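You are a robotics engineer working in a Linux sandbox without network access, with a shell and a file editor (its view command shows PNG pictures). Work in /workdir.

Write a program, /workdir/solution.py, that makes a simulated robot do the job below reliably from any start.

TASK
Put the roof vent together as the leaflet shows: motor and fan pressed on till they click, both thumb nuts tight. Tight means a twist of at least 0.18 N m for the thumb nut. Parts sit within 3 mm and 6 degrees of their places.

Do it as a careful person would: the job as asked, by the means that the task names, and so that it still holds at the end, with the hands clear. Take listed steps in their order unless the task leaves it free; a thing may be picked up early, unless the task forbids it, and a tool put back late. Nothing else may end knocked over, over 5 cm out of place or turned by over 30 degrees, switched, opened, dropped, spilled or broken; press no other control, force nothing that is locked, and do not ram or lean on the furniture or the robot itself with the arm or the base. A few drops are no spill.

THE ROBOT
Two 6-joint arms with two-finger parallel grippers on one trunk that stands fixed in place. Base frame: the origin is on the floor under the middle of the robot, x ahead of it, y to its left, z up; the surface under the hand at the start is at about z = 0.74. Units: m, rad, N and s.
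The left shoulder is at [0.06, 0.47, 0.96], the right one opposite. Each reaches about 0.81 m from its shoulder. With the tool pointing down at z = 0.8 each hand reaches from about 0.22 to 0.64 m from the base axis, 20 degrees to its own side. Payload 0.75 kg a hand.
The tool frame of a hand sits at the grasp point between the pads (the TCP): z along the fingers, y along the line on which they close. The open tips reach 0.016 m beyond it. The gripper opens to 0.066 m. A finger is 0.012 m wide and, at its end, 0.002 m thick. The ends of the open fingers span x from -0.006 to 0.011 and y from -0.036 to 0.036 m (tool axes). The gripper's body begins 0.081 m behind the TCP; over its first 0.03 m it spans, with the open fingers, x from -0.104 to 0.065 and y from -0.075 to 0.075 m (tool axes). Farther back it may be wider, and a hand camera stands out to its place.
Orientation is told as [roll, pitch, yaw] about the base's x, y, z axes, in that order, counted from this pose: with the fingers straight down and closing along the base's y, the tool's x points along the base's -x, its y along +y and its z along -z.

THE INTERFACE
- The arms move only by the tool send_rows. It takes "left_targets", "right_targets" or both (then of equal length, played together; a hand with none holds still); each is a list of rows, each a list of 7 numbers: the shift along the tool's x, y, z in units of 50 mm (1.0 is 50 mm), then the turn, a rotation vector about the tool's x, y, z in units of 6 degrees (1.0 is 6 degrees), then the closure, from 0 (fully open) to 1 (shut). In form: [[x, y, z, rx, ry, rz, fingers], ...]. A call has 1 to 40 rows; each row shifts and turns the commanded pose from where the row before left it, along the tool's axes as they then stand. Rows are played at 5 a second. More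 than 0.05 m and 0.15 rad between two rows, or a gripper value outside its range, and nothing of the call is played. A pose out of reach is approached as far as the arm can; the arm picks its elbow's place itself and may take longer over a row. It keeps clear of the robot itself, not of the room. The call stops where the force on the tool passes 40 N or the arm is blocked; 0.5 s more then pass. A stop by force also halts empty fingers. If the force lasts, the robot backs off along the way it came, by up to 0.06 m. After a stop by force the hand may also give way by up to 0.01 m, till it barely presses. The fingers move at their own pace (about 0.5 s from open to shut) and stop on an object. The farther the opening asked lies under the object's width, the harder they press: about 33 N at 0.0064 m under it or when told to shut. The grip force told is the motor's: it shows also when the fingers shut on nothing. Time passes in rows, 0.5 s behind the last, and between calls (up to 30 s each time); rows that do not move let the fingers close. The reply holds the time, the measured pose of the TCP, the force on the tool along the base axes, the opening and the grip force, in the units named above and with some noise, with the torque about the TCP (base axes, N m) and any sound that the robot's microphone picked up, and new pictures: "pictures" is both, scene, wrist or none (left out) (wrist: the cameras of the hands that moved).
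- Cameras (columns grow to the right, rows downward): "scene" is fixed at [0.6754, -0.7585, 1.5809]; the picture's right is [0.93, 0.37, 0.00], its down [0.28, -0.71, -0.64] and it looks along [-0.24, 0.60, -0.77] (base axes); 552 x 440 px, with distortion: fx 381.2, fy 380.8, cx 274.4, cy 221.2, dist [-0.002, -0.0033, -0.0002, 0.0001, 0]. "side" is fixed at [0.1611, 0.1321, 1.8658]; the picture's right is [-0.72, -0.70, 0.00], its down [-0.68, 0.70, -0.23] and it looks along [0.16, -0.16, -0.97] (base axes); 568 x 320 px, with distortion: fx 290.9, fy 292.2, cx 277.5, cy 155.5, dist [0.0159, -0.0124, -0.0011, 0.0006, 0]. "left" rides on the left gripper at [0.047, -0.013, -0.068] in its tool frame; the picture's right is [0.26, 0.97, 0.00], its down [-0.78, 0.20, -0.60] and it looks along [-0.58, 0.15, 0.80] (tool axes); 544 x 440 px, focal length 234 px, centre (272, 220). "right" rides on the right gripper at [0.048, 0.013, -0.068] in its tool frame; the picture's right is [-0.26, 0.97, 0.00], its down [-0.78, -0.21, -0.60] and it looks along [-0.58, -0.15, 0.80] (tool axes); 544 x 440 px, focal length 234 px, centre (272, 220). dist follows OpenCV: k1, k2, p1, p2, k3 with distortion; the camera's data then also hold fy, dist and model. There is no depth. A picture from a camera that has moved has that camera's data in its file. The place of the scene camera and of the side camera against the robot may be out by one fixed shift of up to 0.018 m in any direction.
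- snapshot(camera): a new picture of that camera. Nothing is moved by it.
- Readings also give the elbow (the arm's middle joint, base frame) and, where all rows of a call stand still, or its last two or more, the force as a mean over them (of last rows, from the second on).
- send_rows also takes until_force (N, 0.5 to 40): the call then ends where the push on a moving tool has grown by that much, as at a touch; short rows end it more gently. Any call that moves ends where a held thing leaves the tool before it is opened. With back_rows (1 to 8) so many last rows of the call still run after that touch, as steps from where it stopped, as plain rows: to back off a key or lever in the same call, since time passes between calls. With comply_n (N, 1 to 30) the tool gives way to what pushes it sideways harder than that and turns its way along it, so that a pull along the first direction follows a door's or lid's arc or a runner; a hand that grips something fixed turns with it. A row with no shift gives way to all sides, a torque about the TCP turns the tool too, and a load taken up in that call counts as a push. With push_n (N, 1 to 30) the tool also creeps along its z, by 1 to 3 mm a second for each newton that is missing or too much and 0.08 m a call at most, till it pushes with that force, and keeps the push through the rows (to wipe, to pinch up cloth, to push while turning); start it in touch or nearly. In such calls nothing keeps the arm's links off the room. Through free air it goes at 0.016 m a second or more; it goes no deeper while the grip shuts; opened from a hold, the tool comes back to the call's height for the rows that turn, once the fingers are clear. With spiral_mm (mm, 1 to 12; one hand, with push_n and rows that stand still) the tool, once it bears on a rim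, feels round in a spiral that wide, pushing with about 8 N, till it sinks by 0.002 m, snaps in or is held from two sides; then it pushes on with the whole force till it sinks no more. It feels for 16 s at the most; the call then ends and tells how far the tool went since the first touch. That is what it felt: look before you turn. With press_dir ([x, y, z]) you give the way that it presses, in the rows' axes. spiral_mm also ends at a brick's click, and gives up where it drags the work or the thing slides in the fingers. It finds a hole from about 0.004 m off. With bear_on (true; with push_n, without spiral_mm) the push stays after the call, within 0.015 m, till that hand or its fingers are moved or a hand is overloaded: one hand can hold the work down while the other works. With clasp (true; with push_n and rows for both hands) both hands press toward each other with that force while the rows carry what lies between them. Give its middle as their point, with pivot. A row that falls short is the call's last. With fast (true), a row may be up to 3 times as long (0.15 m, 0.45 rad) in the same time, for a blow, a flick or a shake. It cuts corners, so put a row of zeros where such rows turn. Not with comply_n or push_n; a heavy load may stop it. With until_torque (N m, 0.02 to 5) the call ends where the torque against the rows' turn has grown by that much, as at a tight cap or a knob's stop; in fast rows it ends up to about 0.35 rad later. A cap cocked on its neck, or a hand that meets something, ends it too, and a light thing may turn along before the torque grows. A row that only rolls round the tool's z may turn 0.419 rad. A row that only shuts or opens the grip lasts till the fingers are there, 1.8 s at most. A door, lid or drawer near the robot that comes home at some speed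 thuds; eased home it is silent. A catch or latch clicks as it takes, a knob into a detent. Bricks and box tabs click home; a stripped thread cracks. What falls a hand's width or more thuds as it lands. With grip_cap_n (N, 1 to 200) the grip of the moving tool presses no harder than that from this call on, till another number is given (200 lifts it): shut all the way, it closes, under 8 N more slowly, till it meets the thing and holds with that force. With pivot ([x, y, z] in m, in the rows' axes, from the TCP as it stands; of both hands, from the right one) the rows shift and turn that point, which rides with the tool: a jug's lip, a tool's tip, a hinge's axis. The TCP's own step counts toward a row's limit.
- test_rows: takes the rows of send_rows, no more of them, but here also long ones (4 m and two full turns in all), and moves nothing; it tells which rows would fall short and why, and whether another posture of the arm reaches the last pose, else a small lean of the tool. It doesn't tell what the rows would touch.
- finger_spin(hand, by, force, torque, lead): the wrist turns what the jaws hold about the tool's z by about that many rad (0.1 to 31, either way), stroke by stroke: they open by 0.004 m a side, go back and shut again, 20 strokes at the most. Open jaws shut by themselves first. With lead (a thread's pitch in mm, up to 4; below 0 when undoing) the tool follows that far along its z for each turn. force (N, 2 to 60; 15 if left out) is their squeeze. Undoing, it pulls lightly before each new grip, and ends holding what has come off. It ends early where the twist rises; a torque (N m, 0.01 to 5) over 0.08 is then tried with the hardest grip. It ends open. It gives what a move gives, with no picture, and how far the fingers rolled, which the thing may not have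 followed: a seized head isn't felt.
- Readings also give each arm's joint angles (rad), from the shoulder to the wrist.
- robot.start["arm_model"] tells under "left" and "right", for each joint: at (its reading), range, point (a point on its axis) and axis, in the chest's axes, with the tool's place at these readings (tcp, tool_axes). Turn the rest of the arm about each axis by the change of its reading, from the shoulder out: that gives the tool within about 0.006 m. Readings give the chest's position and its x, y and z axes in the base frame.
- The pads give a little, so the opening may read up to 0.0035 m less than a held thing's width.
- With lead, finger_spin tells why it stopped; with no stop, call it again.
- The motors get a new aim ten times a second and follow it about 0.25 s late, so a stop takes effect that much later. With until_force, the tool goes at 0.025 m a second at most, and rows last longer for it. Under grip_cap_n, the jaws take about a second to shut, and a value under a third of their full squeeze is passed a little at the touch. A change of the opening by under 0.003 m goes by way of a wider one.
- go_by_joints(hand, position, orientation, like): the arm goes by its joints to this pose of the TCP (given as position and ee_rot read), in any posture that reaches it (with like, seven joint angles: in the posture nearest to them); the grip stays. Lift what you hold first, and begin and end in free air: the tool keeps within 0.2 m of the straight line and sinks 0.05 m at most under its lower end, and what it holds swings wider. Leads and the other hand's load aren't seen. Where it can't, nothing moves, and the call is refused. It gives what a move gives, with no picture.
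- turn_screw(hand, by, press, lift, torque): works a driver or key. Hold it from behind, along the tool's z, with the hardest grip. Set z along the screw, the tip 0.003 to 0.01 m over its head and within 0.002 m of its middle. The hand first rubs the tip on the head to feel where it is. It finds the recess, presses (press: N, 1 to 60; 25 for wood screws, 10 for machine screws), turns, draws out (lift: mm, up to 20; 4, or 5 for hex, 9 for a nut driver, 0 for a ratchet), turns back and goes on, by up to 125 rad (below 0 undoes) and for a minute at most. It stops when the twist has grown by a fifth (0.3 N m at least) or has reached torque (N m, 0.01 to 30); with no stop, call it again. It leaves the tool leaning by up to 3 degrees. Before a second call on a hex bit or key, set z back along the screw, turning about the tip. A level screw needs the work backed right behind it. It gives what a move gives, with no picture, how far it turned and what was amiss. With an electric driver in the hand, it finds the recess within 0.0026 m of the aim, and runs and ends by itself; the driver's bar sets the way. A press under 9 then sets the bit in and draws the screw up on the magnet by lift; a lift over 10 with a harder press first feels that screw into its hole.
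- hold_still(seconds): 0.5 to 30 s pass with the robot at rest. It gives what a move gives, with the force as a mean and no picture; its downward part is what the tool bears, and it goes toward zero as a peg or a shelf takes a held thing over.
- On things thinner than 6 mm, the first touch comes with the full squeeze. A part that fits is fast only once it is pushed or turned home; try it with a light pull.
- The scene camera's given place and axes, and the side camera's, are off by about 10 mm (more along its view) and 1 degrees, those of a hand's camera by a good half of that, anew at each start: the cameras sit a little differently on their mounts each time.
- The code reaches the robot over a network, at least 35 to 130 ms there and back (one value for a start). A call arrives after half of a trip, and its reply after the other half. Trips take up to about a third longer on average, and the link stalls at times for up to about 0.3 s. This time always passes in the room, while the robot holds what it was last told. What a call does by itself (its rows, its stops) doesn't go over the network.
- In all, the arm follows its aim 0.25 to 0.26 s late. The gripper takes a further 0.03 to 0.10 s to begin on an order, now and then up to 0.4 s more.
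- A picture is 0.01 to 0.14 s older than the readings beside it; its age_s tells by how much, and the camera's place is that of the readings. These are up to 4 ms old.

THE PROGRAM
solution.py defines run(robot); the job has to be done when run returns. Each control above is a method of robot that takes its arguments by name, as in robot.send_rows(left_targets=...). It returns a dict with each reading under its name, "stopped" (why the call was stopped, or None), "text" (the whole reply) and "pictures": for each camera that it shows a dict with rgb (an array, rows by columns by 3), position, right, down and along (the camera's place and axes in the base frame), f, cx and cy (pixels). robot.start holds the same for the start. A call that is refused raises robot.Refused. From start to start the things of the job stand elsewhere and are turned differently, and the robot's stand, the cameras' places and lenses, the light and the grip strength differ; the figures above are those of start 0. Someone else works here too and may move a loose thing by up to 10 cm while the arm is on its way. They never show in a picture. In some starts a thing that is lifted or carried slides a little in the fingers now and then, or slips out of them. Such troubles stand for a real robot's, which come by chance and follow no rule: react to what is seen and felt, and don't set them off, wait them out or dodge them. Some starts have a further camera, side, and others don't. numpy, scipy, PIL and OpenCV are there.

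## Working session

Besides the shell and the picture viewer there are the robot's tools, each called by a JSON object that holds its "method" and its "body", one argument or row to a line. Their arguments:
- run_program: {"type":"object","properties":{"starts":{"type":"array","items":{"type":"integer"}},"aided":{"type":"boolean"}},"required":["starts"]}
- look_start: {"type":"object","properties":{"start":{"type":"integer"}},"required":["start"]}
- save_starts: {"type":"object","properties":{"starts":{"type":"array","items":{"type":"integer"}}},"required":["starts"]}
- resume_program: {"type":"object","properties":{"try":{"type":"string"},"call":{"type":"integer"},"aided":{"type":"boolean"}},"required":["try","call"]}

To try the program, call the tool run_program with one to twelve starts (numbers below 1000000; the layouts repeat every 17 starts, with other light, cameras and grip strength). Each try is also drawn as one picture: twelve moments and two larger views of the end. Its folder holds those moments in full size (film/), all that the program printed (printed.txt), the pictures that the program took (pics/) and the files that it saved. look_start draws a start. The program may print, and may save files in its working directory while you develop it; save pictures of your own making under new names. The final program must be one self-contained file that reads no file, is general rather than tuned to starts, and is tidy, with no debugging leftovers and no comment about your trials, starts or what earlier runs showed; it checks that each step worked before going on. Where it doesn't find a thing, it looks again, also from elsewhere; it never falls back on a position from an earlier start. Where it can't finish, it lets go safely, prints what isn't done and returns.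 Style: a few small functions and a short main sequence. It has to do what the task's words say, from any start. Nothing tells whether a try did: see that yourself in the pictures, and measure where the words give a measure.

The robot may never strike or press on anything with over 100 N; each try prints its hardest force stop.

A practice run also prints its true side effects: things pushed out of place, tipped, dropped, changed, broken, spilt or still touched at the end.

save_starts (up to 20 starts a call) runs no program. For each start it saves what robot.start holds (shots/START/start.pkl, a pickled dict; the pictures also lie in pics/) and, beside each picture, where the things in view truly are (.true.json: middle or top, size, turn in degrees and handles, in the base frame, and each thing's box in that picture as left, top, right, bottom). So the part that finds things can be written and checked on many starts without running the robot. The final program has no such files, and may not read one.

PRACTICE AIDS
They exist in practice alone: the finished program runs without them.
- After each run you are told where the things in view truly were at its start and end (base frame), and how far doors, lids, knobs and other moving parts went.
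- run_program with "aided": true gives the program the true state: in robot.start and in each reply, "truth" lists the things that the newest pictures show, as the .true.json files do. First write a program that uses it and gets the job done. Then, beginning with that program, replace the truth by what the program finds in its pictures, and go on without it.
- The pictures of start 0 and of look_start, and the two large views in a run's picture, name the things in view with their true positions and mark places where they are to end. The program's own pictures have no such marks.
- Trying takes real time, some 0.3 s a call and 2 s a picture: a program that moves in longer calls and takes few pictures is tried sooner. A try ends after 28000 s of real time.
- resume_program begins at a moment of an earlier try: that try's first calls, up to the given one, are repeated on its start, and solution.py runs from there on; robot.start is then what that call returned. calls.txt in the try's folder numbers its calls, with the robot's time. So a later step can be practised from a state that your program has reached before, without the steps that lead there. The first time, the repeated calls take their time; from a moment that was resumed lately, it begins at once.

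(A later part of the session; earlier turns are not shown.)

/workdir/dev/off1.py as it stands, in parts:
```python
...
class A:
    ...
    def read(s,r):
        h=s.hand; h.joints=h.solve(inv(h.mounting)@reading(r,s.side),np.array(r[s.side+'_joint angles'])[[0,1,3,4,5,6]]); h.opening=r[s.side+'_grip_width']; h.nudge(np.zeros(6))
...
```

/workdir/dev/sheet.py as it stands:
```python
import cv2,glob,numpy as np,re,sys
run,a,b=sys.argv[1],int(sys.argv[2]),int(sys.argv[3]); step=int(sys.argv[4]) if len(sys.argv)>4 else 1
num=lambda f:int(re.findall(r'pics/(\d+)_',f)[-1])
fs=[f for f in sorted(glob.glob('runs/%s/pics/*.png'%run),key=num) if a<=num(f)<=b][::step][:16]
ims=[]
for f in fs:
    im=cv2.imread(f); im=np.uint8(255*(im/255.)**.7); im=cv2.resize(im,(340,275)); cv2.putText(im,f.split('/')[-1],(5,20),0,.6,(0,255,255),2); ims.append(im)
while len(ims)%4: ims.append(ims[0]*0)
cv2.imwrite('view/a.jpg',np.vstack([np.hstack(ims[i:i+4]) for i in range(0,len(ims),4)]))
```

View /workdir/runs/044_start235/film.png

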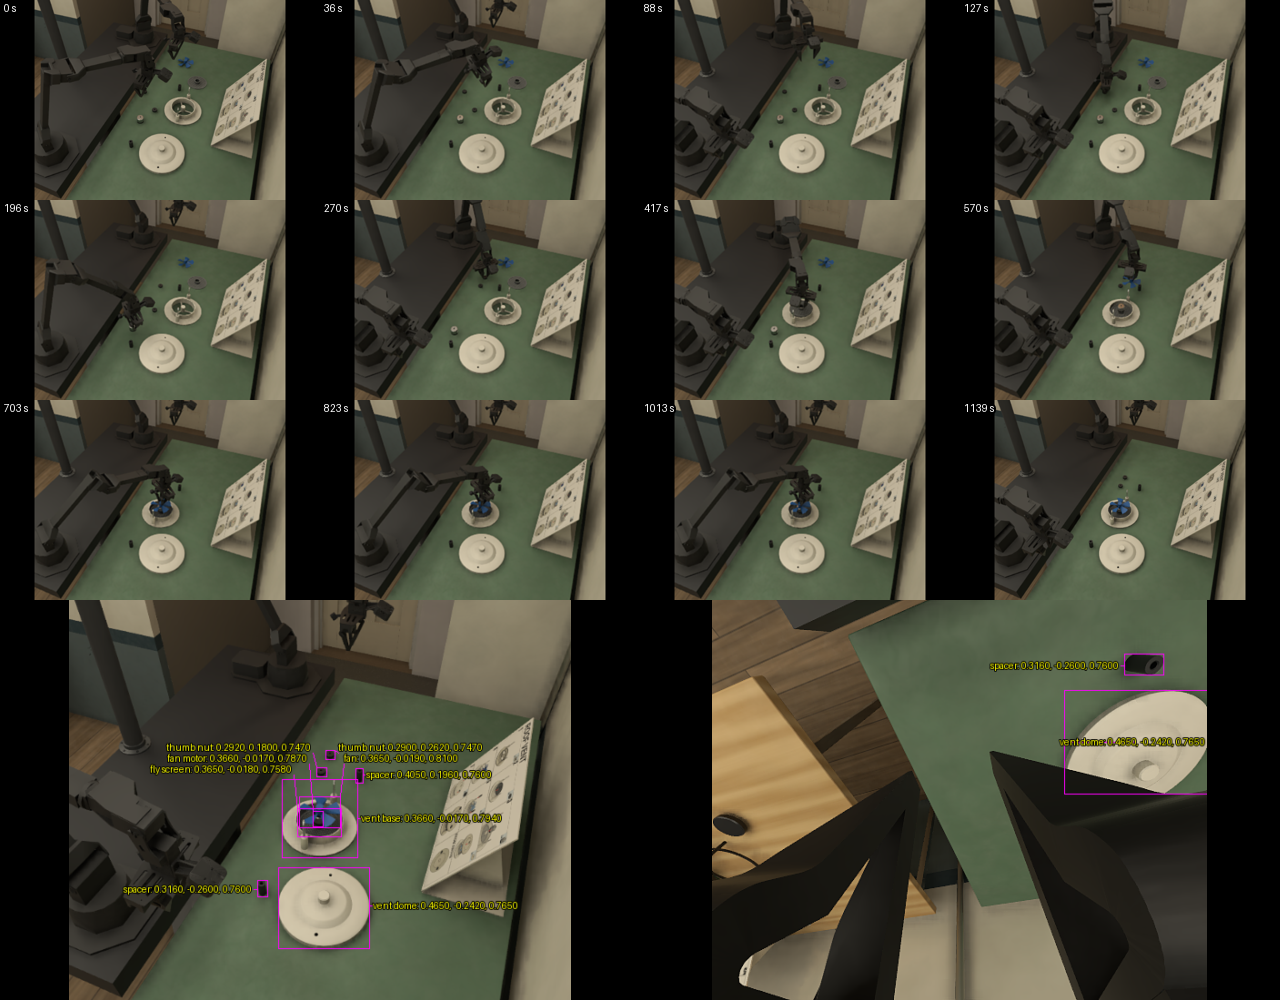

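```bash
cd /workdir; python3 dev/sheet.py 044_start235 600 760; cat > solution.py <<'E'
import numpy as np
def show(tag,r):
    T=[(t['name'][-6:],[round(c*1e3,1) for c in t['centre']],round(t['yaw']),t['tilt'],t['foot_top_z']) for t in r.get('truth') or [] if t['name'].endswith(('fan','base','motor'))]
    print(tag,np.round(np.array(r['left_position'])*1e3,1),r['left_force'],r['left_grip_width'],r.get('heard'),r['stopped'],str(T).replace(',',''))
def run(robot):
    show('start',robot.start)
    for k in range(7):
        r=robot.send_rows(left_targets=[[0,0,-0.04,0,0,0,1]]*2,pictures='wrist'); show('up',r)
    for k in range(12):
        r=robot.send_rows(left_targets=[[0,0,0.04,0,0,0,1]]*2,pictures='wrist'); show('down',r)
E
```

```text
(no output)
```

View /workdir/view/a.jpg

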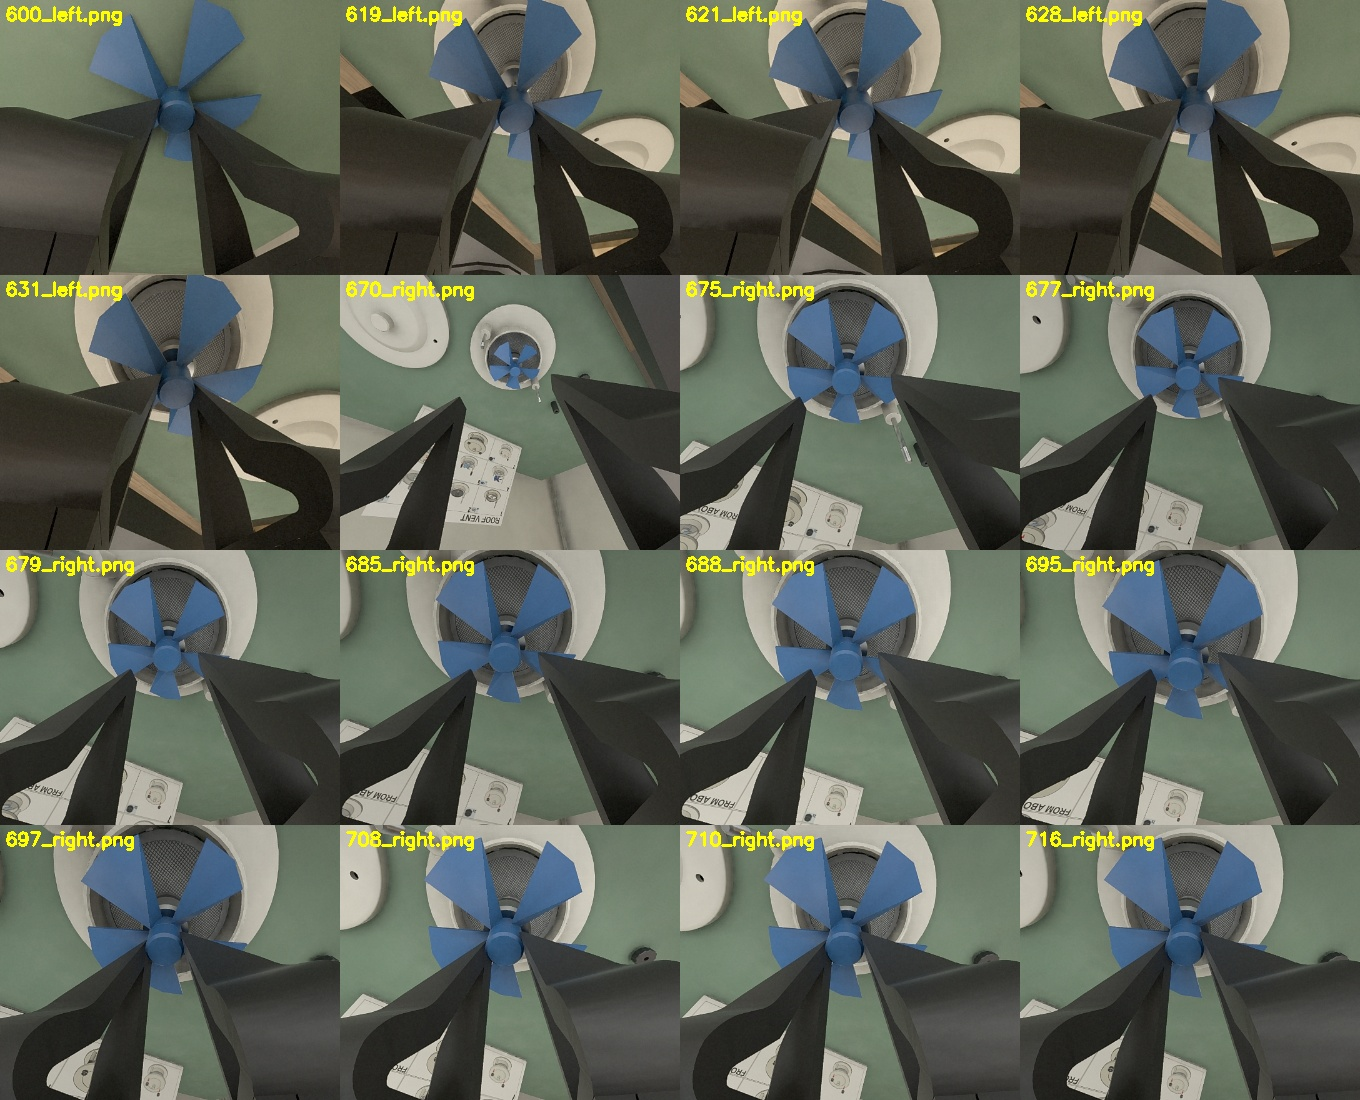

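{"method": "resume_program", "body": {
  "try": "044_start235",
  "call": 591,
  "aided": true
}}

```text
start 235: the program ran to its end; ended at 616 s after 19 calls; force stops 0; side effects: rv fan is still touched; picture: runs/045_start235/film.png
truly, at the start (base frame, m): vent base middle [0.474, 0.048, 0.794], turned -93.0 degrees; fly screen middle [0.484, 0.297, 0.749], turned -110.0 degrees; vent dome middle [0.465, -0.242, 0.765], turned -80.0 degrees; spacer middle [0.405, 0.196, 0.76], turned -86.0 degrees; spacer middle [0.316, -0.26, 0.76], turned 153.0 degrees; fan motor middle [0.291, -0.101, 0.76], turned 55.0 degrees; fan middle [0.361, 0.457, 0.753], turned 22.0 degrees; thumb nut middle [0.225, 0.1, 0.747], turned 134.0 degrees; thumb nut middle [0.333, -0.01, 0.747], turned 80.0 degrees; leaflet middle [0.759, 0.093, 0.873], turned -89.0 degrees
truly, at the end (base frame, m): vent base middle [0.369, -0.008, 0.794], turned -96.0 degrees; fly screen middle [0.369, -0.008, 0.758], turned -176.0 degrees; vent dome middle [0.465, -0.242, 0.765], turned -80.0 degrees; spacer middle [0.405, 0.196, 0.76], turned -86.0 degrees; spacer middle [0.316, -0.26, 0.76], turned 153.0 degrees; fan motor middle [0.369, -0.009, 0.788], turned -36.0 degrees; fan middle [0.369, -0.011, 0.81], turned -107.0 degrees; thumb nut middle [0.292, 0.18, 0.747], turned 59.0 degrees; thumb nut middle [0.29, 0.262, 0.747], turned 110.0 degrees; leaflet middle [0.759, 0.093, 0.873], turned -89.0 degrees
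 -9.2 839.7] [2.2, -1.6, -1.6] 0.0202 None None [('t base' [369.0 -8.0 794.0] -96 0 [0.74 0.849]) (' motor' [368.0 -7.0 797.0] -37 2 [0.776 0.818]) ('fan' [368.0 -10.0 820.0] -107 2 [0.804 0.835])]
down [366.9 -10.3 838. ] [4.0, -5.1, -0.6] 0.0202 None None [('t base' [369.0 -8.0 794.0] -96 0 [0.74 0.849]) (' motor' [369.0 -9.0 795.0] -37 1 [0.774 0.816]) ('fan' [369.0 -11.0 818.0] -107 1 [0.803 0.833])]
down [367.1 -10.2 836. ] [3.7, -5.5, 2.3] 0.0204 None None [('t base' [369.0 -8.0 794.0] -96 0 [0.74 0.849]) (' motor' [369.0 -9.0 793.0] -37 1 [0.772 0.814]) ('fan' [369.0 -11.0 816.0] -107 1 [0.801 0.831])]
down [366.8 -10.  832.6] [2.1, -3.2, -0.1] 0.0204 None None [('t base' [369.0 -8.0 794.0] -96 0 [0.74 0.849]) (' motor' [369.0 -8.0 790.0] -37 1 [0.769 0.811]) ('fan' [369.0 -11.0 813.0] -107 1 [0.798 0.827])]
down [366.9 -10.  832.2] [2.0, 0.5, 0.8] 0.0204 None None [('t base' [369.0 -8.0 794.0] -96 0 [0.74 0.849]) (' motor' [369.0 -8.0 790.0] -37 1 [0.769 0.811]) ('fan' [369.0 -11.0 812.0] -107 1 [0.798 0.827])]
down [366.8 -10.  831.2] [0.9, 0.7, 5.0] 0.0202 None None [('t base' [369.0 -8.0 794.0] -96 0 [0.74 0.849]) (' motor' [369.0 -8.0 789.0] -37 1 [0.768 0.81]) ('fan' [369.0 -11.0 811.0] -107 1 [0.797 0.826])]
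down [367.1 -10.3 830.4] [0.3, 1.4, 8.6] 0.0202 None None [('t base' [369.0 -8.0 794.0] -96 0 [0.74 0.849]) (' motor' [369.0 -9.0 788.0] -37 1 [0.767 0.809]) ('fan' [369.0 -11.0 810.0] -107 1 [0.796 0.825])]
down [367.1 -10.2 830.3] [-0.4, 2.3, 13.7] 0.0202 None None [('t base' [369.0 -8.0 794.0] -96 0 [0.74 0.849]) (' motor' [369.0 -9.0 788.0] -37 1 [0.767 0.809]) ('fan' [369.0 -11.0 810.0] -107 1 [0.796 0.825])]
down [367.1 -10.1 830.2] [-1.2, 2.7, 16.6] 0.0204 None None [('t base' [369.0 -8.0 794.0] -96 0 [0.74 0.849]) (' motor' [369.0 -9.0 788.0] -36 1 [0.767 0.809]) ('fan' [369.0 -11.0 810.0] -107 1 [0.796 0.824])]
down [367.1 -10.2 830.1] [-4.3, 7.2, 19.0] 0.0204 None None [('t base' [369.0 -8.0 794.0] -96 0 [0.74 0.849]) (' motor' [369.0 -9.0 788.0] -36 1 [0.767 0.809]) ('fan' [369.0 -11.0 810.0] -107 1 [0.796 0.824])]
down [367.2 -10.3 830.1] [-4.0, 7.1, 21.3] 0.0204 None None [('t base' [369.0 -8.0 794.0] -96 0 [0.74 0.849]) (' motor' [369.0 -9.0 788.0] -36 1 [0.767 0.809]) ('fan' [369.0 -11.0 810.0] -107 1 [0.796 0.825])]
down [367.3 -10.5 830. ] [-5.3, 9.2, 25.3] 0.0204 None None [('t base' [369.0 -8.0 794.0] -96 0 [0.74 0.849]) (' motor' [369.0 -9.0 788.0] -36 1 [0.767 0.809]) ('fan' [369.0 -11.0 810.0] -107 1 [0.796 0.825])]
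```

```bash
cd /workdir; cut -c1-260 runs/045_start235/printed.txt | head -9; for f in runs/04[3]_*/notes.txt runs/03[5789]_*/notes.txt; do grep -hE "heard" $f | sed -E 's/^#[0-9]+ //' ; done | cut -c1-100 | sort | uniq -c | sort -rn | head -12
```

```text
start [368.6 -12.  830.1] [1.6, -3.4, 10.8] 0.0204 snap, pop None [('t base' [371.0 -10.0 794.0] -96 0 [0.74 0.849]) (' motor' [371.0 -11.0 788.0] -37 0 [0.767 0.808]) ('fan' [371.0 -13.0 810.0] -107 0 [0.797 0.824])]
up [368.5 -11.9 830.1] [-0.3, -0.3, 5.9] 0.0204 None None [('t base' [371.0 -10.0 794.0] -96 0 [0.74 0.849]) (' motor' [371.0 -11.0 788.0] -37 0 [0.767 0.808]) ('fan' [371.0 -13.0 810.0] -107 0 [0.797 0.824])]
up [367.9 -11.1 830.3] [-2.5, 1.9, 0.4] 0.0204 None None [('t base' [371.0 -10.0 794.0] -96 0 [0.74 0.849]) (' motor' [370.0 -10.0 788.0] -37 1 [0.767 0.808]) ('fan' [370.0 -12.0 810.0] -107 1 [0.796 0.824])]
up [367.7 -10.7 831.7] [-2.7, 4.3, -2.7] 0.0204 None None [('t base' [370.0 -10.0 794.0] -96 0 [0.74 0.849]) (' motor' [370.0 -10.0 789.0] -37 1 [0.768 0.81]) ('fan' [370.0 -12.0 812.0] -107 1 [0.798 0.826])]
up [367.3 -10.3 835.1] [-3.3, 5.0, -2.2] 0.0204 None None [('t base' [370.0 -9.0 794.0] -96 0 [0.74 0.849]) (' motor' [370.0 -9.0 793.0] -37 1 [0.772 0.814]) ('fan' [369.0 -11.0 815.0] -107 1 [0.801 0.83])]
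up [367.2 -10.3 835.3] [1.2, -1.0, -2.9] 0.0204 None None [('t base' [370.0 -9.0 794.0] -96 0 [0.74 0.849]) (' motor' [370.0 -9.0 793.0] -37 1 [0.772 0.814]) ('fan' [369.0 -11.0 815.0] -107 1 [0.801 0.83])]
up [366.6  -9.5 835.9] [0.6, 0.0, -3.7] 0.0204 None None [('t base' [369.0 -8.0 795.0] -96 0 [0.74 0.849]) (' motor' [369.0 -8.0 793.0] -37 2 [0.772 0.814]) ('fan' [369.0 -10.0 816.0] -107 2 [0.801 0.831])]
up [365.7  -8.  839.5] [-2.2, 4.0, -2.1] 0.0202 None None [('t base' [369.0 -8.0 794.0] -96 0 [0.74 0.849]) (' motor' [368.0 -6.0 797.0] -37 2 [0.775 0.818]) ('fan' [368.0 -8.0 819.0] -107 2 [0.804 0.835])]
down [366.5  -9.2 839.7] [2.2, -1.6, -1.6] 0.0202 None None [('t base' [369.0 -8.0 794.0] -96 0 [0.74 0.849]) (' motor' [368.0 -7.0 797.0] -37 2 [0.776 0.818]) ('fan' [368.0 -10.0 820.0] -107 2 [0.804 0.835])]
     80 send_rows heard: snap
     57 send_rows heard: thud
      7 send_rows heard: thud, thud
      1 send_rows heard: thud, thud, thud, thud
```

```bash
cd /workdir; grep -l "pop" runs/*/notes.txt | head; grep -h -B12 -A6 "heard.*pop" runs/0[0-3]*/notes.txt | cut -c1-170 | head -80; cat > solution.py <<'E'
import numpy as np
def show(tag,r):
    T=[(t['name'][-3:],[round(c*1e3) for c in t['centre']],round(t['yaw']),t['tilt']) for t in r.get('truth') or [] if t['name'].endswith(('fan','base','motor'))]
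    print(tag,np.round(np.array(r['left_position'])*1e3,1),r['left_force'],r['left_grip_width'],r.get('heard'),str(r['stopped'])[:20],str(T).replace(',',''))
def run(robot):
    def go(tag,rows,**k):
        r=robot.send_rows(left_targets=rows,pictures='wrist',**k); show(tag,r); return r
    show('start',robot.start)
    go('turn',[[0,0,0.01,0,0,.5,1]]*10)
    go('turn',[[0,0,0.01,0,0,-.5,1]]*10)
    go('wait',[[0,0,0,0,0,0,1]]*20)
    go('back',[[0,0,-0.08,0,0,0,1]]*4)
    go('open',[[0,0,0,0,0,0,.4]]*3)
    go('up',[[0,0,-0.1,0,0,0,.4]]*6)
    go('shut',[[0,0,0,0,0,0,1]]*3)
    for k in range(10):
        r=go('down',[[0,0,0.04,0,0,0,1]]*3)
        if r['stopped'] or r['left_force'][2]>30: break
E
```

```text
runs/016_start2/notes.txt
#32   sight fan 0.76 [0. 0.]
#32   sight base 0.81 [-0.5 -0. ]
#32   held [ 2.3 -0.2 29.9] [-0.5 -0. ] z 72.0
#32 SAVED fan
#32 before [ 1.4  0.6 72.1] [ 0.1 -0.2] [5.2, -7.4, -1.1] 0.0207 t 326.8
#33 send_rows the left tool went since the first touch: [-0.0017, 0.0, -0.0099] | heard: snap | stopped in row 5 (left hand): it sank and bears again, or is held from two
#33 spiral [ 0.4 -1.4 58.3] [-0.8  1.6] [-1.2, 2.4, -0.1] 0.0204 t 334.5
#34   sight fan 0.72 [-1.2 -0. ]
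#34   sight base 0.77 [-0.  0.]
#34   held [ 3.3  0.1 29.7] [-0.  -0.7] z 58.5
#34 [([0.368, 0.004, 0.811], 156.0, 1, [0.797, 0.824])]
#35 push 10 [ 0.2 -0.4 58.5] [-1.6  1.7] [-4.5, 6.7, 9.8] 0.0204 t 338.1
#36 send_rows heard: pop
#36 push 14 [ 1.5 -1.8 58.5] [-1.9  2.2] [-4.2, 7.2, 16.4] 0.0204 t 340.6
#37   sight fan 0.65 [-0.9  0.1]
#37   sight base 0.78 [0. 0.]
#37   held [ 3.9  0.1 29.3] [-0.7 -1. ] z 58.9
#37 [([0.369, 0.003, 0.811], 156.0, 2, [0.795, 0.827])]
#40   sight fan 0.76 [-5.4 -1.2]
```

{"method": "resume_program", "body": {
  "try": "044_start235",
  "call": 591,
  "aided": true
}}

```text
start 235: the program ran to its end; ended at 624 s after 17 calls; force stops 0; side effects: rv fan is still touched; picture: runs/046_start235/film.png
truly, at the start (base frame, m): vent base middle [0.474, 0.048, 0.794], turned -93.0 degrees; fly screen middle [0.484, 0.297, 0.749], turned -110.0 degrees; vent dome middle [0.465, -0.242, 0.765], turned -80.0 degrees; spacer middle [0.405, 0.196, 0.76], turned -86.0 degrees; spacer middle [0.316, -0.26, 0.76], turned 153.0 degrees; fan motor middle [0.291, -0.101, 0.76], turned 55.0 degrees; fan middle [0.361, 0.457, 0.753], turned 22.0 degrees; thumb nut middle [0.225, 0.1, 0.747], turned 134.0 degrees; thumb nut middle [0.333, -0.01, 0.747], turned 80.0 degrees; leaflet middle [0.759, 0.093, 0.873], turned -89.0 degrees
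truly, at the end (base frame, m): vent base middle [0.371, -0.01, 0.794], turned -96.0 degrees; fly screen middle [0.371, -0.009, 0.758], turned -175.0 degrees; vent dome middle [0.465, -0.242, 0.765], turned -80.0 degrees; spacer middle [0.405, 0.196, 0.76], turned -86.0 degrees; spacer middle [0.316, -0.26, 0.76], turned 153.0 degrees; fan motor middle [0.374, -0.015, 0.791], turned -38.0 degrees; fan middle [0.377, -0.021, 0.812], turned -106.0 degrees; thumb nut middle [0.292, 0.18, 0.747], turned 59.0 degrees; leaflet middle [0.759, 0.093, 0.873], turned -89.0 degrees
-37 0) ('fan' [371 -13 810] -107 0)]
turn [367.8 -11.4 829.8] [-3.1, 6.1, 10.2] 0.0204 None None [('ase' [371 -10 794] -96 0) ('tor' [371 -11 788] -61 1) ('fan' [370 -13 810] -133 1)]
turn [369.  -12.1 829.8] [-1.3, 3.7, 16.0] 0.0204 None None [('ase' [371 -10 794] -96 0) ('tor' [371 -11 788] -38 1) ('fan' [371 -13 810] -105 1)]
wait [369.  -12.2 829.8] [-2.0, 4.0, 14.2] 0.0204 None None [('ase' [371 -10 794] -96 0) ('tor' [371 -11 788] -38 1) ('fan' [371 -13 810] -104 1)]
back [367.9 -11.2 830. ] [-2.4, 4.4, -0.5] 0.0204 None None [('ase' [371 -10 794] -96 0) ('tor' [370 -10 788] -38 1) ('fan' [370 -12 811] -104 1)]
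open [367.  -10.1 830.2] [-2.6, 4.9, 0.4] 0.0394 None None [('ase' [371 -10 794] -96 0) ('tor' [370 -10 787] -38 0) ('fan' [370 -12 810] -104 0)]
up [366.1  -8.8 848.6] [-1.4, 2.0, -1.8] 0.0394 None None [('ase' [371 -10 794] -96 0) ('tor' [370 -10 787] -38 0) ('fan' [370 -12 810] -104 0)]
shut [366.1  -9.  849. ] [1.1, -1.4, -0.7] 0.0 None None [('ase' [371 -10 794] -96 0) ('tor' [370 -10 787] -38 0) ('fan' [370 -12 810] -104 0)]
down [367.5 -11.  849.1] [3.3, -4.5, -0.7] 0.0 None None [('ase' [371 -10 794] -96 0) ('tor' [370 -10 787] -38 0) ('fan' [370 -12 810] -104 0)]
down [366.9 -10.5 842.9] [2.6, -5.0, 0.2] 0.0 None None [('ase' [371 -10 794] -96 0) ('tor' [370 -10 787] -38 0) ('fan' [370 -12 810] -104 0)]
down [367.9 -11.7 841.3] [1.5, -2.3, 0.1] 0.0 None None [('ase' [371 -10 794] -96 0) ('tor' [370 -10 787] -38 0) ('fan' [370 -12 810] -104 0)]
down [367.8 -12.  840.5] [3.7, -4.9, 7.5] 0.0 None None [('ase' [371 -10 794] -96 0) ('tor' [370 -10 788] -38 0) ('fan' [370 -12 810] -104 0)]
down [369.  -14.  840.6] [2.3, -1.8, 10.9] 0.0 None None [('ase' [371 -10 794] -96 0) ('tor' [371 -11 788] -38 3) ('fan' [371 -13 811] -104 3)]
down [369.9 -15.1 840.9] [2.3, -2.2, 14.1] 0.0 None None [('ase' [371 -10 794] -96 0) ('tor' [371 -12 788] -38 4) ('fan' [372 -15 811] -104 4)]
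down [370.5 -15.9 841.1] [0.5, 1.7, 19.0] 0.0 None None [('ase' [371 -10 794] -96 0) ('tor' [372 -12 789] -38 5) ('fan' [372 -15 811] -105 5)]
down [371.9 -17.2 841.2] [-1.9, 4.6, 22.3] 0.0 None None [('ase' [371 -10 794] -96 0) ('tor' [372 -12 789] -38 7) ('fan' [373 -16 811] -105 7)]
down [373.8 -19.4 841.7] [1.9, -0.1, 24.6] 0.0 None None [('ase' [371 -10 794] -96 0) ('tor' [373 -13 790] -38 10) ('fan' [375 -18 812] -105 10)]
down [376.4 -22.3 842. ] [2.3, -2.1, 26.0] 0.0 None None [('ase' [371 -10 794] -96 0) ('tor' [374 -14 790] -38 14) ('fan' [377 -21 812] -106 15)]
```

```bash
cd /workdir; cat > dev/snaps.py <<'E'
import sys,glob,re,pickle,numpy as np
kind=sys.argv[1]
for pre in sys.argv[2:]:
  for f in sorted(glob.glob('runs/%s*/notes.txt'%pre)):
    lines=open(f).read().split('\n'); cur=None
    for i,l in enumerate(lines):
        if ' FIT ' in l: cur=l.split()[2:]
        if 'heard: snap' in l and cur and cur[0]==kind:
            near=lines[i-3:i+3]; d=[re.sub(r'\s+',' ',x.split('down')[1]).replace('[ ','[') for x in near if '  down' in x][-2:]
            p=[x.split('pressed')[1].split(']')[0] for x in near if 'pressed' in x]
            print(f.split('/')[1][1:],cur[2][0],cur[4],'|'.join(d).replace(', ',' '),'P' if p else '',p[-1].replace(', ',' ') if p else '')
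E
python3 dev/snaps.py fan 035 037 043 039; python3 dev/snaps.py motor 035 043 | cut -c1-170
```

```text
35_start119 l 0  [-0.4 0. 6.3] [0.1 -0.1 -0.4] [-0.6 -0.1 1.8]| [-0.3 -0.2 8.5] [-0.1 -0.2 0. ] [-1.0 1.4 3.0]  
35_start122 l 0  [-0.2 0. 7.8] [-0.2 0.1 0. ] [-2.5 2.9 1.7]| [0.1 0.1 9.5] [-0.3 0.1 -0.1] [-4.4 5.2 3.2]  
35_start123 l 0  [-0. 0.8 7.3] [0. 0.2 -0.2] [-0.3 0.1 1.8]| [-0.1 0.3 9. ] [0. 0.2 -0.2] [0.8 -0.7 6.1]  
35_start124 l 0  [0.3 -0.3 8. ] [-0.6 -0.3 0. ] [-1.5 2.5 1.9]| [0.1 -0.2 9.3] [-0.6 -0.3 -0. ] [-3.4 4.7 3.7]  
35_start125 l 0  [-0.1 0.5 7.8] [-0.2 0.1 0.5] [-0.3 0.8 2.2]| [-0.3 0. 9.1] [-0.4 0.1 0.1] [0.5 -1.2 8.8]  
35_start127 l 0  [0.1 0.4 8.3] [-0.5 -0.2 -0.1] [-0.6 -0.1 2.4]| [0. 0.1 9.3] [-0.7 -0.1 -0.1] [-0.3 0.6 8.9]  
35_start128 l 0  [-0.1 0.4 8.5] [-0.4 -0. -0.1] [-0.1 -0.3 2.7]| [0.3 -0.1 9.6] [-0.5 -0.1 -0.1] [-0.9 0.4 5.9]  
35_start129 l 0  [-0.4 0.6 6.4] [-0.2 -0.2 0. ] [1.7 -2.7 1.6]| [-0.5 0.6 8.7] [-0.1 0. 0.1] [2.0 -2.1 3.0]  
35_start133 l 0  [0. -0.2 8. ] [-0.3 -0. -0.1] [-0.7 1.1 2.9]| [-0.3 0.1 8.9] [-0.3 -0. -0.1] [-2.3 4.3 4.1]  
35_start134 l 0  [-0.3 0.4 8.4] [-0.5 -0. -0. ] [-2.7 2.3 1.7]| [-0.3 0.3 9.4] [-0.5 -0. -0.2] [-0.2 -0.8 8.9]  
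35_start135 l 0  [-0.1 0.3 8.1] [-0.1 0.1 0.2] [0.8 -2.2 1.5]| [-0.1 -0.1 9.1] [-0.1 0. 0.1] [0.7 -1.8 4.2]  
37_start10 l 0  [-0.3 0.4 7.9] [-0.4 -0.4 0.1] [-1.7 0.7 1.8]| [-0.3 0.1 8.8] [-0.4 -0.4 0.1] [-2.5 1.7 4.8]  
37_start11 l 0  [-0. 0.1 8.1] [-0.6 -0.2 0.2] [1.5 -2.4 1.0]| [0.3 -0.2 9.4] [-0.4 0. 0. ] [1.4 -2.8 7.8]  
37_start3 l 0  [0.2 -0.4 7.9] [0.2 0.1 -0.1] [-1.8 1.9 1.6]| [0.2 0.2 9.8] [0.2 0.1 -0.1] [-2.0 0.9 2.7]  
37_start4 l 0  [-0.1 0.6 7.9] [-0.5 -0.3 0. ] [-1.8 0.7 3.3]| [0.2 -0. 9.1] [-0.5 -0.3 0. ] [-2.0 2.1 5.9]  
37_start5 l 4  [-0.1 0.5 7.8] [0. 0.1 0. ] [-0.3 -1.1 2.1]| [-0.2 1. 9.8] [0.1 0.1 0. ] [0.3 -1.0 8.1]  
37_start9 l 0  [-0.9 1. 0.9] [-0.1 0.1 0.1] [1.5 -3.2 10.6]| [0.2 -0.1 9.7] [-0.7 -0. -0.2] [2.2 -6.1 4.4]  
43_start218 l 0  [0.1 0.5 7. ] [-0.2 -0. -0.3] [0.7 -0.5 2.0]| [-0. 0. 9.1] [-0.3 0. -0.3] [2.2 -2.0 9.2]  
43_start221 l 0  [0.2 -0.1 8. ] [-0.1 -0.1 0.1] [-1.1 2.0 2.6]| [0.2 0.1 9.1] [-0. -0.1 -0.1] [1.1 -2.3 7.6]  
43_start222 l 0  [-0.1 0.9 8.7] [-0. 0.2 -0.2] [0.3 -1.6 2.4]| [0. 0.8 9.2] [0. 0.1 -0.1] [-0.9 -0.7 2.6]  
43_start223 l 0  [-0.5 0.5 7.7] [-0.4 0. 0. ] [-1.3 1.0 1.6]| [-0.2 0.3 9. ] [-0.4 -0. 0.1] [0.8 -1.7 8.2]  
39_start103 l 4  [-0. -0. 8.7] [0. 0.3 0.1] [-1.9 2.5 2.4]| [-0.3 0.1 9.7] [0.1 0.2 0. ] [-2.4 3.9 5.6]  
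39_start104 l 0  [-0.3 -0.4 8.2] [-0.3 0. -0.1] [-2.6 1.8 1.4]| [0. 0.1 8.8] [-0.3 -0. -0.1] [-2.3 2.6 4.4]  
39_start109 l 4  [0.2 -0.5 7.3] [-0.2 -0. -0. ] [-1.4 -0.3 1.2]| [-0.2 -0.4 9.4] [-0.3 -0.1 -0. ] [-4.9 7.5 3.4]  
39_start114 l 0  [0.1 0.5 6.9] [0.6 0.3 -0.2] [0.2 -0.5 1.1]| [0.6 0.5 9.2] [0.6 0.3 0.2] [-1.8 0.8 3.5]  
39_start119 r 1  [-0.4 -0.5 7.5] [-0.3 0. -0.1] [-0.9 1.3 1.5]| [-0. -0.2 9.5] [-0.2 0.1 0. ] [-2.4 -2.1 5.4]  
39_start12 l 4  [-0.8 0.3 7.9] [0.1 0.5 -0.1] [-0.9 0.8 1.5]| [-0.3 0.2 9. ] [0.1 0.4 -0.1] [0.5 -0.3 10.4]  
39_start14 l 0  [0.6 -0.4 8.1] [-0.4 -0.3 -0. ] [-2.3 3.9 2.7]| [0.4 0. 9.1] [-0.3 -0.2 -0. ] [-2.5 4.3 4.3]  
39_start15 l 0  [0.5 -0.1 7.8] [-0.7 -0.8 -0.2] [-6.2 7.4 1.2]| [-0.1 0.5 9.4] [-0.5 -0.6 -0.2] [0.6 -2.4 7.1]  
39_start16 l 0  [0. 0.5 7.3] [-0.2 -0.1 0. ] [0.6 0.1 2.2]| [-0. 0.3 9.5] [-0.3 -0. 0. ] [-0.3 0.3 7.5]  
35_start119 l 4  [0.7 -0.7 5.8] [-0.2 -0.6 -0.2] [-3.1 4.1 2.4]| [0.6 -0.2 6.7] [-0.2 -0.6 -0. ] [-2.7 2.4 3.7]  
35_start122 l 4  [0.1 0.4 5.9] [-0.3 -0.1 0. ] [-1.4 1.2 4.0]| [0.3 0.1 7.2] [-0.3 -0.1 0. ] [-1.7 4.9 9.5]  
35_start123 l 0  [0.4 -0.5 6. ] [0. 0.1 0.1] [-2.3 3.8 1.7]| [-0.2 0.1 7.1] [0.2 0.2 0.1] [-1.9 4.7 3.2]  
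35_start124 l 0  [-0.2 0.5 6. ] [-0.2 -0.2 0. ] [-3.6 5.7 3.4]| [-0.1 0.5 6.9] [-0.2 -0.2 0. ] [-4.4 6.2 9.6]  
35_start125 l 0  [-0.1 0.4 6.1] [-0. -0.1 0.1] [-1.9 2.4 2.7]| [-0.1 0.4 6.9] [-0. -0.2 0.1] [-5.1 5.1 5.8]  
35_start127 l 0  [0.2 -0.3 5.8] [-0.1 -0.3 -0.2] [-1.8 1.3 2.8]| [0.3 0.2 6.8] [-0. -0.3 -0.1] [-3.3 3.0 5.2]  
35_start128 l 0  [0.3 -0.1 6.1] [0. 0. -0.4] [-4.0 5.2 3.0]| [0.1 0.2 6.8] [0. 0. -0.1] [-2.0 3.5 4.2]  
35_start129 l 0  [0.6 -0.7 5.2] [-0.4 -0.2 0. ] [-2.2 2.6 0.8]| [0.4 -0.4 5.9] [-0.4 -0.2 -0. ] [-4.4 4.5 2.5]  
35_start133 r 0  [-0.2 -0.4 5.6] [0.4 -0.4 -0.1] [-4.4 -6.4 3.9]| [0.1 0.1 6.4] [0.5 -0.5 0.1] [-2.0 -3.6 9.5]  
35_start134 l 0  [-0.1 0.8 5.8] [-0.2 -0.3 0.2] [-1.1 3.0 2.2]| [-0.7 1.1 6.2] [-0.1 -0.2 -0.2] [-1.0 3.3 6.0] P  4 [-1.5 1.9 14.5
35_start135 l 0  [-0.3 0.6 5.2] [0.2 -0.1 0. ] [0.5 0.4 1.3]| [-0. 0.3 7.1] [0.1 -0.1 0. ] [0.8 1.0 9.0]  
43_start218 r 0  [0. -0.2 5.7] [0.1 -0.7 0.1] [-2.4 -4.6 4.9]| [-0.2 0.2 6.7] [0.3 -0.7 -0.2] [-6.5 -9.3 8.6]  
43_start221 l 0  [-0.6 0.9 5.8] [-0.4 -0.2 -0.1] [-2.2 4.1 4.2]| [-0.6 1.2 6.6] [-0.3 -0.1 -0.1] [-1.1 4.2 6.9]  
43_start222 r 0  [-0. 0.3 6.1] [-0.1 0.1 0.1] [-1.8 -2.7 3.7]| [0. -0.1 7.2] [-0.1 -0. 0.1] [-3.6 -4.2 6.8]  
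43_start223 l 0  [0.7 -0.3 5.7] [-0.2 -0.2 0.1] [-4.5 7.0 2.4]| [0.5 0.1 6.7] [-0.2 -0.2 0.1] [-6.3 10.7 4.5]  
```

```bash
cd /workdir; cat > solution.py <<'E'
import numpy as np
def show(tag,r):
    T=[(t['name'][-3:],[round(c*1e3) for c in t['centre']],round(t['yaw']),t['tilt'],round((t['foot_top_z'][1]-t['foot_top_z'][0])*1e3)) for t in r.get('truth') or [] if t['name'].endswith(('fan','base','motor'))]
    print(tag,np.round(np.array(r['left_position'])*1e3,1),np.round(np.array(r['left_ee_rot'])*57.3,1),r['left_force'],r['left_ft_torque'],r.get('heard'),str(T).replace(',',''))
def run(robot):
    def go(tag,rows,**k):
        r=robot.send_rows(left_targets=rows,pictures='wrist',**k); show(tag,r); return r
    show('start',robot.start)
    go('still',[[0,0,0,0,0,0,1]]*2)
    for k in range(7):
        r=go('down',[[0,0,0.03,0,0,0,1]])
E
```

```text
(no output)
```

{"method": "resume_program", "body": {
  "try": "044_start235",
  "call": 590,
  "aided": true
}}

```text
start 235: the program ran to its end; ended at 602 s after 8 calls; force stops 0; side effects: rv fan is still touched; picture: runs/047_start235/film.png
truly, at the start (base frame, m): vent base middle [0.474, 0.048, 0.794], turned -93.0 degrees; fly screen middle [0.484, 0.297, 0.749], turned -110.0 degrees; vent dome middle [0.465, -0.242, 0.765], turned -80.0 degrees; spacer middle [0.405, 0.196, 0.76], turned -86.0 degrees; spacer middle [0.316, -0.26, 0.76], turned 153.0 degrees; fan motor middle [0.291, -0.101, 0.76], turned 55.0 degrees; fan middle [0.361, 0.457, 0.753], turned 22.0 degrees; thumb nut middle [0.225, 0.1, 0.747], turned 134.0 degrees; thumb nut middle [0.333, -0.01, 0.747], turned 80.0 degrees; leaflet middle [0.759, 0.093, 0.873], turned -89.0 degrees
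truly, at the end (base frame, m): vent base middle [0.371, -0.01, 0.794], turned -96.0 degrees; fly screen middle [0.371, -0.011, 0.758], turned -176.0 degrees; vent dome middle [0.465, -0.242, 0.765], turned -80.0 degrees; spacer middle [0.405, 0.196, 0.76], turned -86.0 degrees; spacer middle [0.316, -0.26, 0.76], turned 153.0 degrees; fan motor middle [0.371, -0.011, 0.788], turned -37.0 degrees; fan middle [0.371, -0.013, 0.81], turned -107.0 degrees; thumb nut middle [0.292, 0.18, 0.747], turned 59.0 degrees; thumb nut middle [0.29, 0.262, 0.747], turned 110.0 degrees; leaflet middle [0.759, 0.093, 0.873], turned -89.0 degrees
start [368.5 -11.7 831.6] [  -1.2   -1.5 -137.1] [-1.5, 0.7, 5.1] [0.13, 0.07, 0.06] None [('ase' [371 -10 794] -96 0 109) ('tor' [371 -10 788] -37 0 41) ('fan' [371 -13 812] -107 1 27)]
still [368.5 -12.1 830.1] [  -1.1   -1.5 -137.1] [0.3, -0.5, 7.7] [0.18, 0.05, -0.01] snap, pop [('ase' [371 -10 794] -96 0 109) ('tor' [371 -11 788] -37 0 41) ('fan' [371 -13 810] -107 0 27)]
down [368.5 -12.1 830.1] [  -1.    -1.5 -137.1] [0.8, -2.8, 10.3] [0.21, 0.08, -0.01] None [('ase' [371 -10 794] -96 0 109) ('tor' [371 -11 788] -37 0 41) ('fan' [371 -13 810] -107 0 27)]
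down [368.5 -12.1 830. ] [  -1.    -1.5 -137.1] [2.0, -2.0, 9.7] [0.27, 0.08, -0.02] None [('ase' [371 -10 794] -96 0 109) ('tor' [371 -11 788] -37 0 41) ('fan' [371 -13 810] -107 0 27)]
down [368.5 -12.1 830. ] [  -1.    -1.5 -137.1] [-2.0, 4.6, 8.2] [0.18, 0.02, -0.01] None [('ase' [371 -10 794] -96 0 109) ('tor' [371 -11 788] -37 0 41) ('fan' [371 -13 810] -107 0 27)]
down [368.5 -12.1 830. ] [  -1.    -1.5 -137.1] [-1.6, 3.0, 9.9] [0.25, 0.11, -0.02] None [('ase' [371 -10 794] -96 0 109) ('tor' [371 -11 788] -37 0 41) ('fan' [371 -13 810] -107 0 27)]
down [368.5 -12.1 830. ] [  -0.8   -1.6 -137.1] [0.0, 1.1, 13.3] [0.34, 0.18, -0.08] None [('ase' [371 -10 794] -96 0 109) ('tor' [371 -11 788] -37 0 41) ('fan' [371 -13 810] -107 0 27)]
down [368.5 -12.1 830. ] [  -0.8   -1.6 -137.1] [0.7, 1.7, 14.5] [0.39, 0.18, -0.05] None [('ase' [371 -10 794] -96 0 109) ('tor' [371 -11 788] -37 0 41) ('fan' [371 -13 810] -107 0 26)]
down [368.5 -12.1 829.9] [  -0.8   -1.6 -137.1] [0.3, 1.9, 14.4] [0.4, 0.21, 0.02] None [('ase' [371 -10 794] -96 0 109) ('tor' [371 -11 788] -37 0 41) ('fan' [371 -13 810] -107 0 26)]
```

```bash
cd /workdir; cat > /tmp/head.py <<'E'
import numpy as np
def show(tag,r):
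    T=[(t['name'][-3:],[round(c*1e3) for c in t['centre']],t['tilt']) for t in r.get('truth') or [] if t['name'].endswith(('fan','motor'))]
    print(tag,np.round(np.array(r['left_position'])*1e3,1),np.round(np.array(r['left_ee_rot'][:2])*57.3,1),r['left_force'],r['left_grip_width'],r.get('heard'),str(T).replace(',',''))
def run(robot):
    def go(tag,rows,**k):
        r=robot.send_rows(left_targets=rows,pictures='wrist',**k); show(tag,r); return r
E
cat /tmp/head.py - > solution.py <<'E'
    go('back',[[0,0,-0.2,0,0,0,1]])
    go('back',[[0,0,-0.08,0,0,0,1]])
    go('down',[[0,0,0.18,0,0,0,1]]*2)
    go('down',[[0,0,0.05,0,0,0,1]])
    go('up',[[0,0,-0.12,0,0,0,1]]*5)
E
```

```text
(no output)
```

{"method": "resume_program", "body": {
  "try": "044_start235",
  "call": 590,
  "aided": true
}}

```text
start 235: the program ran to its end; ended at 601 s after 5 calls; force stops 0; side effects: rv fan is still touched; picture: runs/048_start235/film.png
truly, at the start (base frame, m): vent base middle [0.474, 0.048, 0.794], turned -93.0 degrees; fly screen middle [0.484, 0.297, 0.749], turned -110.0 degrees; vent dome middle [0.465, -0.242, 0.765], turned -80.0 degrees; spacer middle [0.405, 0.196, 0.76], turned -86.0 degrees; spacer middle [0.316, -0.26, 0.76], turned 153.0 degrees; fan motor middle [0.291, -0.101, 0.76], turned 55.0 degrees; fan middle [0.361, 0.457, 0.753], turned 22.0 degrees; thumb nut middle [0.225, 0.1, 0.747], turned 134.0 degrees; thumb nut middle [0.333, -0.01, 0.747], turned 80.0 degrees; leaflet middle [0.759, 0.093, 0.873], turned -89.0 degrees
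truly, at the end (base frame, m): vent base middle [0.368, -0.006, 0.794], turned -96.0 degrees; fly screen middle [0.367, -0.006, 0.758], turned -176.0 degrees; vent dome middle [0.465, -0.242, 0.765], turned -80.0 degrees; spacer middle [0.405, 0.196, 0.76], turned -86.0 degrees; spacer middle [0.316, -0.26, 0.76], turned 153.0 degrees; fan motor middle [0.367, -0.006, 0.794], turned -37.0 degrees; fan middle [0.367, -0.008, 0.817], turned -107.0 degrees; thumb nut middle [0.292, 0.18, 0.747], turned 59.0 degrees; leaflet middle [0.759, 0.093, 0.873], turned -89.0 degrees
back [368.3 -11.9 830.2] [-1.2 -1.5] [4.2, -7.1, 1.8] 0.0204 snap, pop [('tor' [371 -11 788] 0) ('fan' [371 -13 810] 1)]
back [367.6 -10.6 830.3] [-1.6 -1.5] [1.4, -1.4, -1.2] 0.0204 None [('tor' [370 -10 788] 1) ('fan' [370 -12 810] 1)]
down [368.  -11.2 830. ] [-1.  -1.6] [1.8, -1.1, 11.2] 0.0204 None [('tor' [370 -10 788] 0) ('fan' [370 -12 810] 0)]
down [368.  -11.2 830. ] [-1.  -1.6] [-1.9, 3.6, 9.6] 0.0204 None [('tor' [370 -10 788] 0) ('fan' [370 -12 810] 0)]
up [365.4  -7.3 836.5] [-2.6 -1.3] [-0.7, 0.1, -1.8] 0.0204 None [('tor' [367 -6 794] 2) ('fan' [367 -8 817] 2)]
```

```bash
cd /workdir; cat /tmp/head.py - > solution.py <<'E'
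    show('start',robot.start)
    go('down',[[0,0,0.16,0,0,0,1]]*2)
    go('down',[[0,0,0.05,0,0,0,1]])
    go('up',[[0,0,-0.12,0,0,0,1]]*5)
E
```

```text
(no output)
```

{"method": "resume_program", "body": {
  "try": "044_start235",
  "call": 588,
  "aided": true
}}

```text
start 235: the program ran to its end; ended at 598 s after 3 calls; force stops 0; side effects: rv fan is still touched; picture: runs/049_start235/film.png
truly, at the start (base frame, m): vent base middle [0.474, 0.048, 0.794], turned -93.0 degrees; fly screen middle [0.484, 0.297, 0.749], turned -110.0 degrees; vent dome middle [0.465, -0.242, 0.765], turned -80.0 degrees; spacer middle [0.405, 0.196, 0.76], turned -86.0 degrees; spacer middle [0.316, -0.26, 0.76], turned 153.0 degrees; fan motor middle [0.291, -0.101, 0.76], turned 55.0 degrees; fan middle [0.361, 0.457, 0.753], turned 22.0 degrees; thumb nut middle [0.225, 0.1, 0.747], turned 134.0 degrees; thumb nut middle [0.333, -0.01, 0.747], turned 80.0 degrees; leaflet middle [0.759, 0.093, 0.873], turned -89.0 degrees
truly, at the end (base frame, m): vent base middle [0.37, -0.009, 0.794], turned -96.0 degrees; fly screen middle [0.371, -0.01, 0.758], turned -176.0 degrees; vent dome middle [0.465, -0.242, 0.765], turned -80.0 degrees; spacer middle [0.405, 0.196, 0.76], turned -86.0 degrees; spacer middle [0.316, -0.26, 0.76], turned 153.0 degrees; fan motor middle [0.369, -0.009, 0.796], turned -37.0 degrees; fan middle [0.369, -0.012, 0.819], turned -107.0 degrees; thumb nut middle [0.292, 0.18, 0.747], turned 59.0 degrees; thumb nut middle [0.29, 0.262, 0.747], turned 110.0 degrees; leaflet middle [0.759, 0.093, 0.873], turned -89.0 degrees
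start [368.5 -11.5 835.1] [-1.3 -1.5] [-3.5, 3.0, 1.8] 0.0202 None [('tor' [371 -10 788] 0) ('fan' [371 -12 815] 1)]
down [368.7 -12.2 830. ] [-1.  -1.5] [-0.6, 1.9, 14.2] 0.0204 snap, pop [('tor' [371 -11 788] 0) ('fan' [371 -13 810] 0)]
down [368.7 -12.3 829.9] [-1.  -1.5] [-2.2, 5.2, 17.8] 0.0204 None [('tor' [371 -11 788] 0) ('fan' [371 -13 810] 0)]
up [366.8 -10.6 838.5] [-2.  -1.3] [-2.6, 5.7, -1.6] 0.0204 None [('tor' [369 -9 796] 1) ('fan' [369 -11 819] 1)]
```

```bash
cd /workdir; cat /tmp/head.py - > solution.py <<'E'
    print(robot.start['left_finger_force'])
    r=go('cap',[[0,0,0,0,0,0,1]]*5,grip_cap_n=10); print(r['left_finger_force'])
    for k in range(5):
        r=go('down',[[0,0,0.06,0,0,0,1]])
        if r.get('heard'): break
    go('up',[[0,0,-0.12,0,0,0,1]]*5)
E
```

```text
(no output)
```

{"method": "resume_program", "body": {
  "try": "044_start235",
  "call": 588,
  "aided": true
}}

```text
start 235: the program ran to its end; ended at 599 s after 4 calls; force stops 0; side effects: rv fan is still touched; picture: runs/050_start235/film.png
truly, at the start (base frame, m): vent base middle [0.474, 0.048, 0.794], turned -93.0 degrees; fly screen middle [0.484, 0.297, 0.749], turned -110.0 degrees; vent dome middle [0.465, -0.242, 0.765], turned -80.0 degrees; spacer middle [0.405, 0.196, 0.76], turned -86.0 degrees; spacer middle [0.316, -0.26, 0.76], turned 153.0 degrees; fan motor middle [0.291, -0.101, 0.76], turned 55.0 degrees; fan middle [0.361, 0.457, 0.753], turned 22.0 degrees; thumb nut middle [0.225, 0.1, 0.747], turned 134.0 degrees; thumb nut middle [0.333, -0.01, 0.747], turned 80.0 degrees; leaflet middle [0.759, 0.093, 0.873], turned -89.0 degrees
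truly, at the end (base frame, m): vent base middle [0.368, -0.006, 0.805], turned -96.0 degrees; fly screen middle [0.368, -0.006, 0.768], turned -176.0 degrees; vent dome middle [0.465, -0.242, 0.765], turned -80.0 degrees; spacer middle [0.405, 0.196, 0.76], turned -86.0 degrees; spacer middle [0.316, -0.26, 0.76], turned 153.0 degrees; fan motor middle [0.368, -0.006, 0.798], turned -37.0 degrees; fan middle [0.368, -0.008, 0.821], turned -107.0 degrees; thumb nut middle [0.292, 0.18, 0.747], turned 59.0 degrees; leaflet middle [0.759, 0.093, 0.873], turned -89.0 degrees
33.2
cap [368.4 -11.7 834.7] [-1.2 -1.5] [-0.4, -0.2, 2.7] 0.0209 None [('tor' [371 -10 788] 0) ('fan' [371 -13 815] 1)]
11.6
down [368.5 -11.6 833. ] [-1.3 -1.5] [-2.3, 4.6, 2.2] 0.0206 None [('tor' [371 -10 788] 0) ('fan' [371 -13 813] 1)]
down [368.3 -11.5 830.3] [-1.3 -1.5] [0.1, 2.8, 5.0] 0.0209 snap [('tor' [371 -10 788] 0) ('fan' [370 -12 811] 0)]
up [365.6  -7.9 840.8] [-3.  -1.3] [-3.7, 4.4, -5.2] 0.0209 None [('tor' [368 -6 798] 2) ('fan' [368 -8 821] 2)]
```

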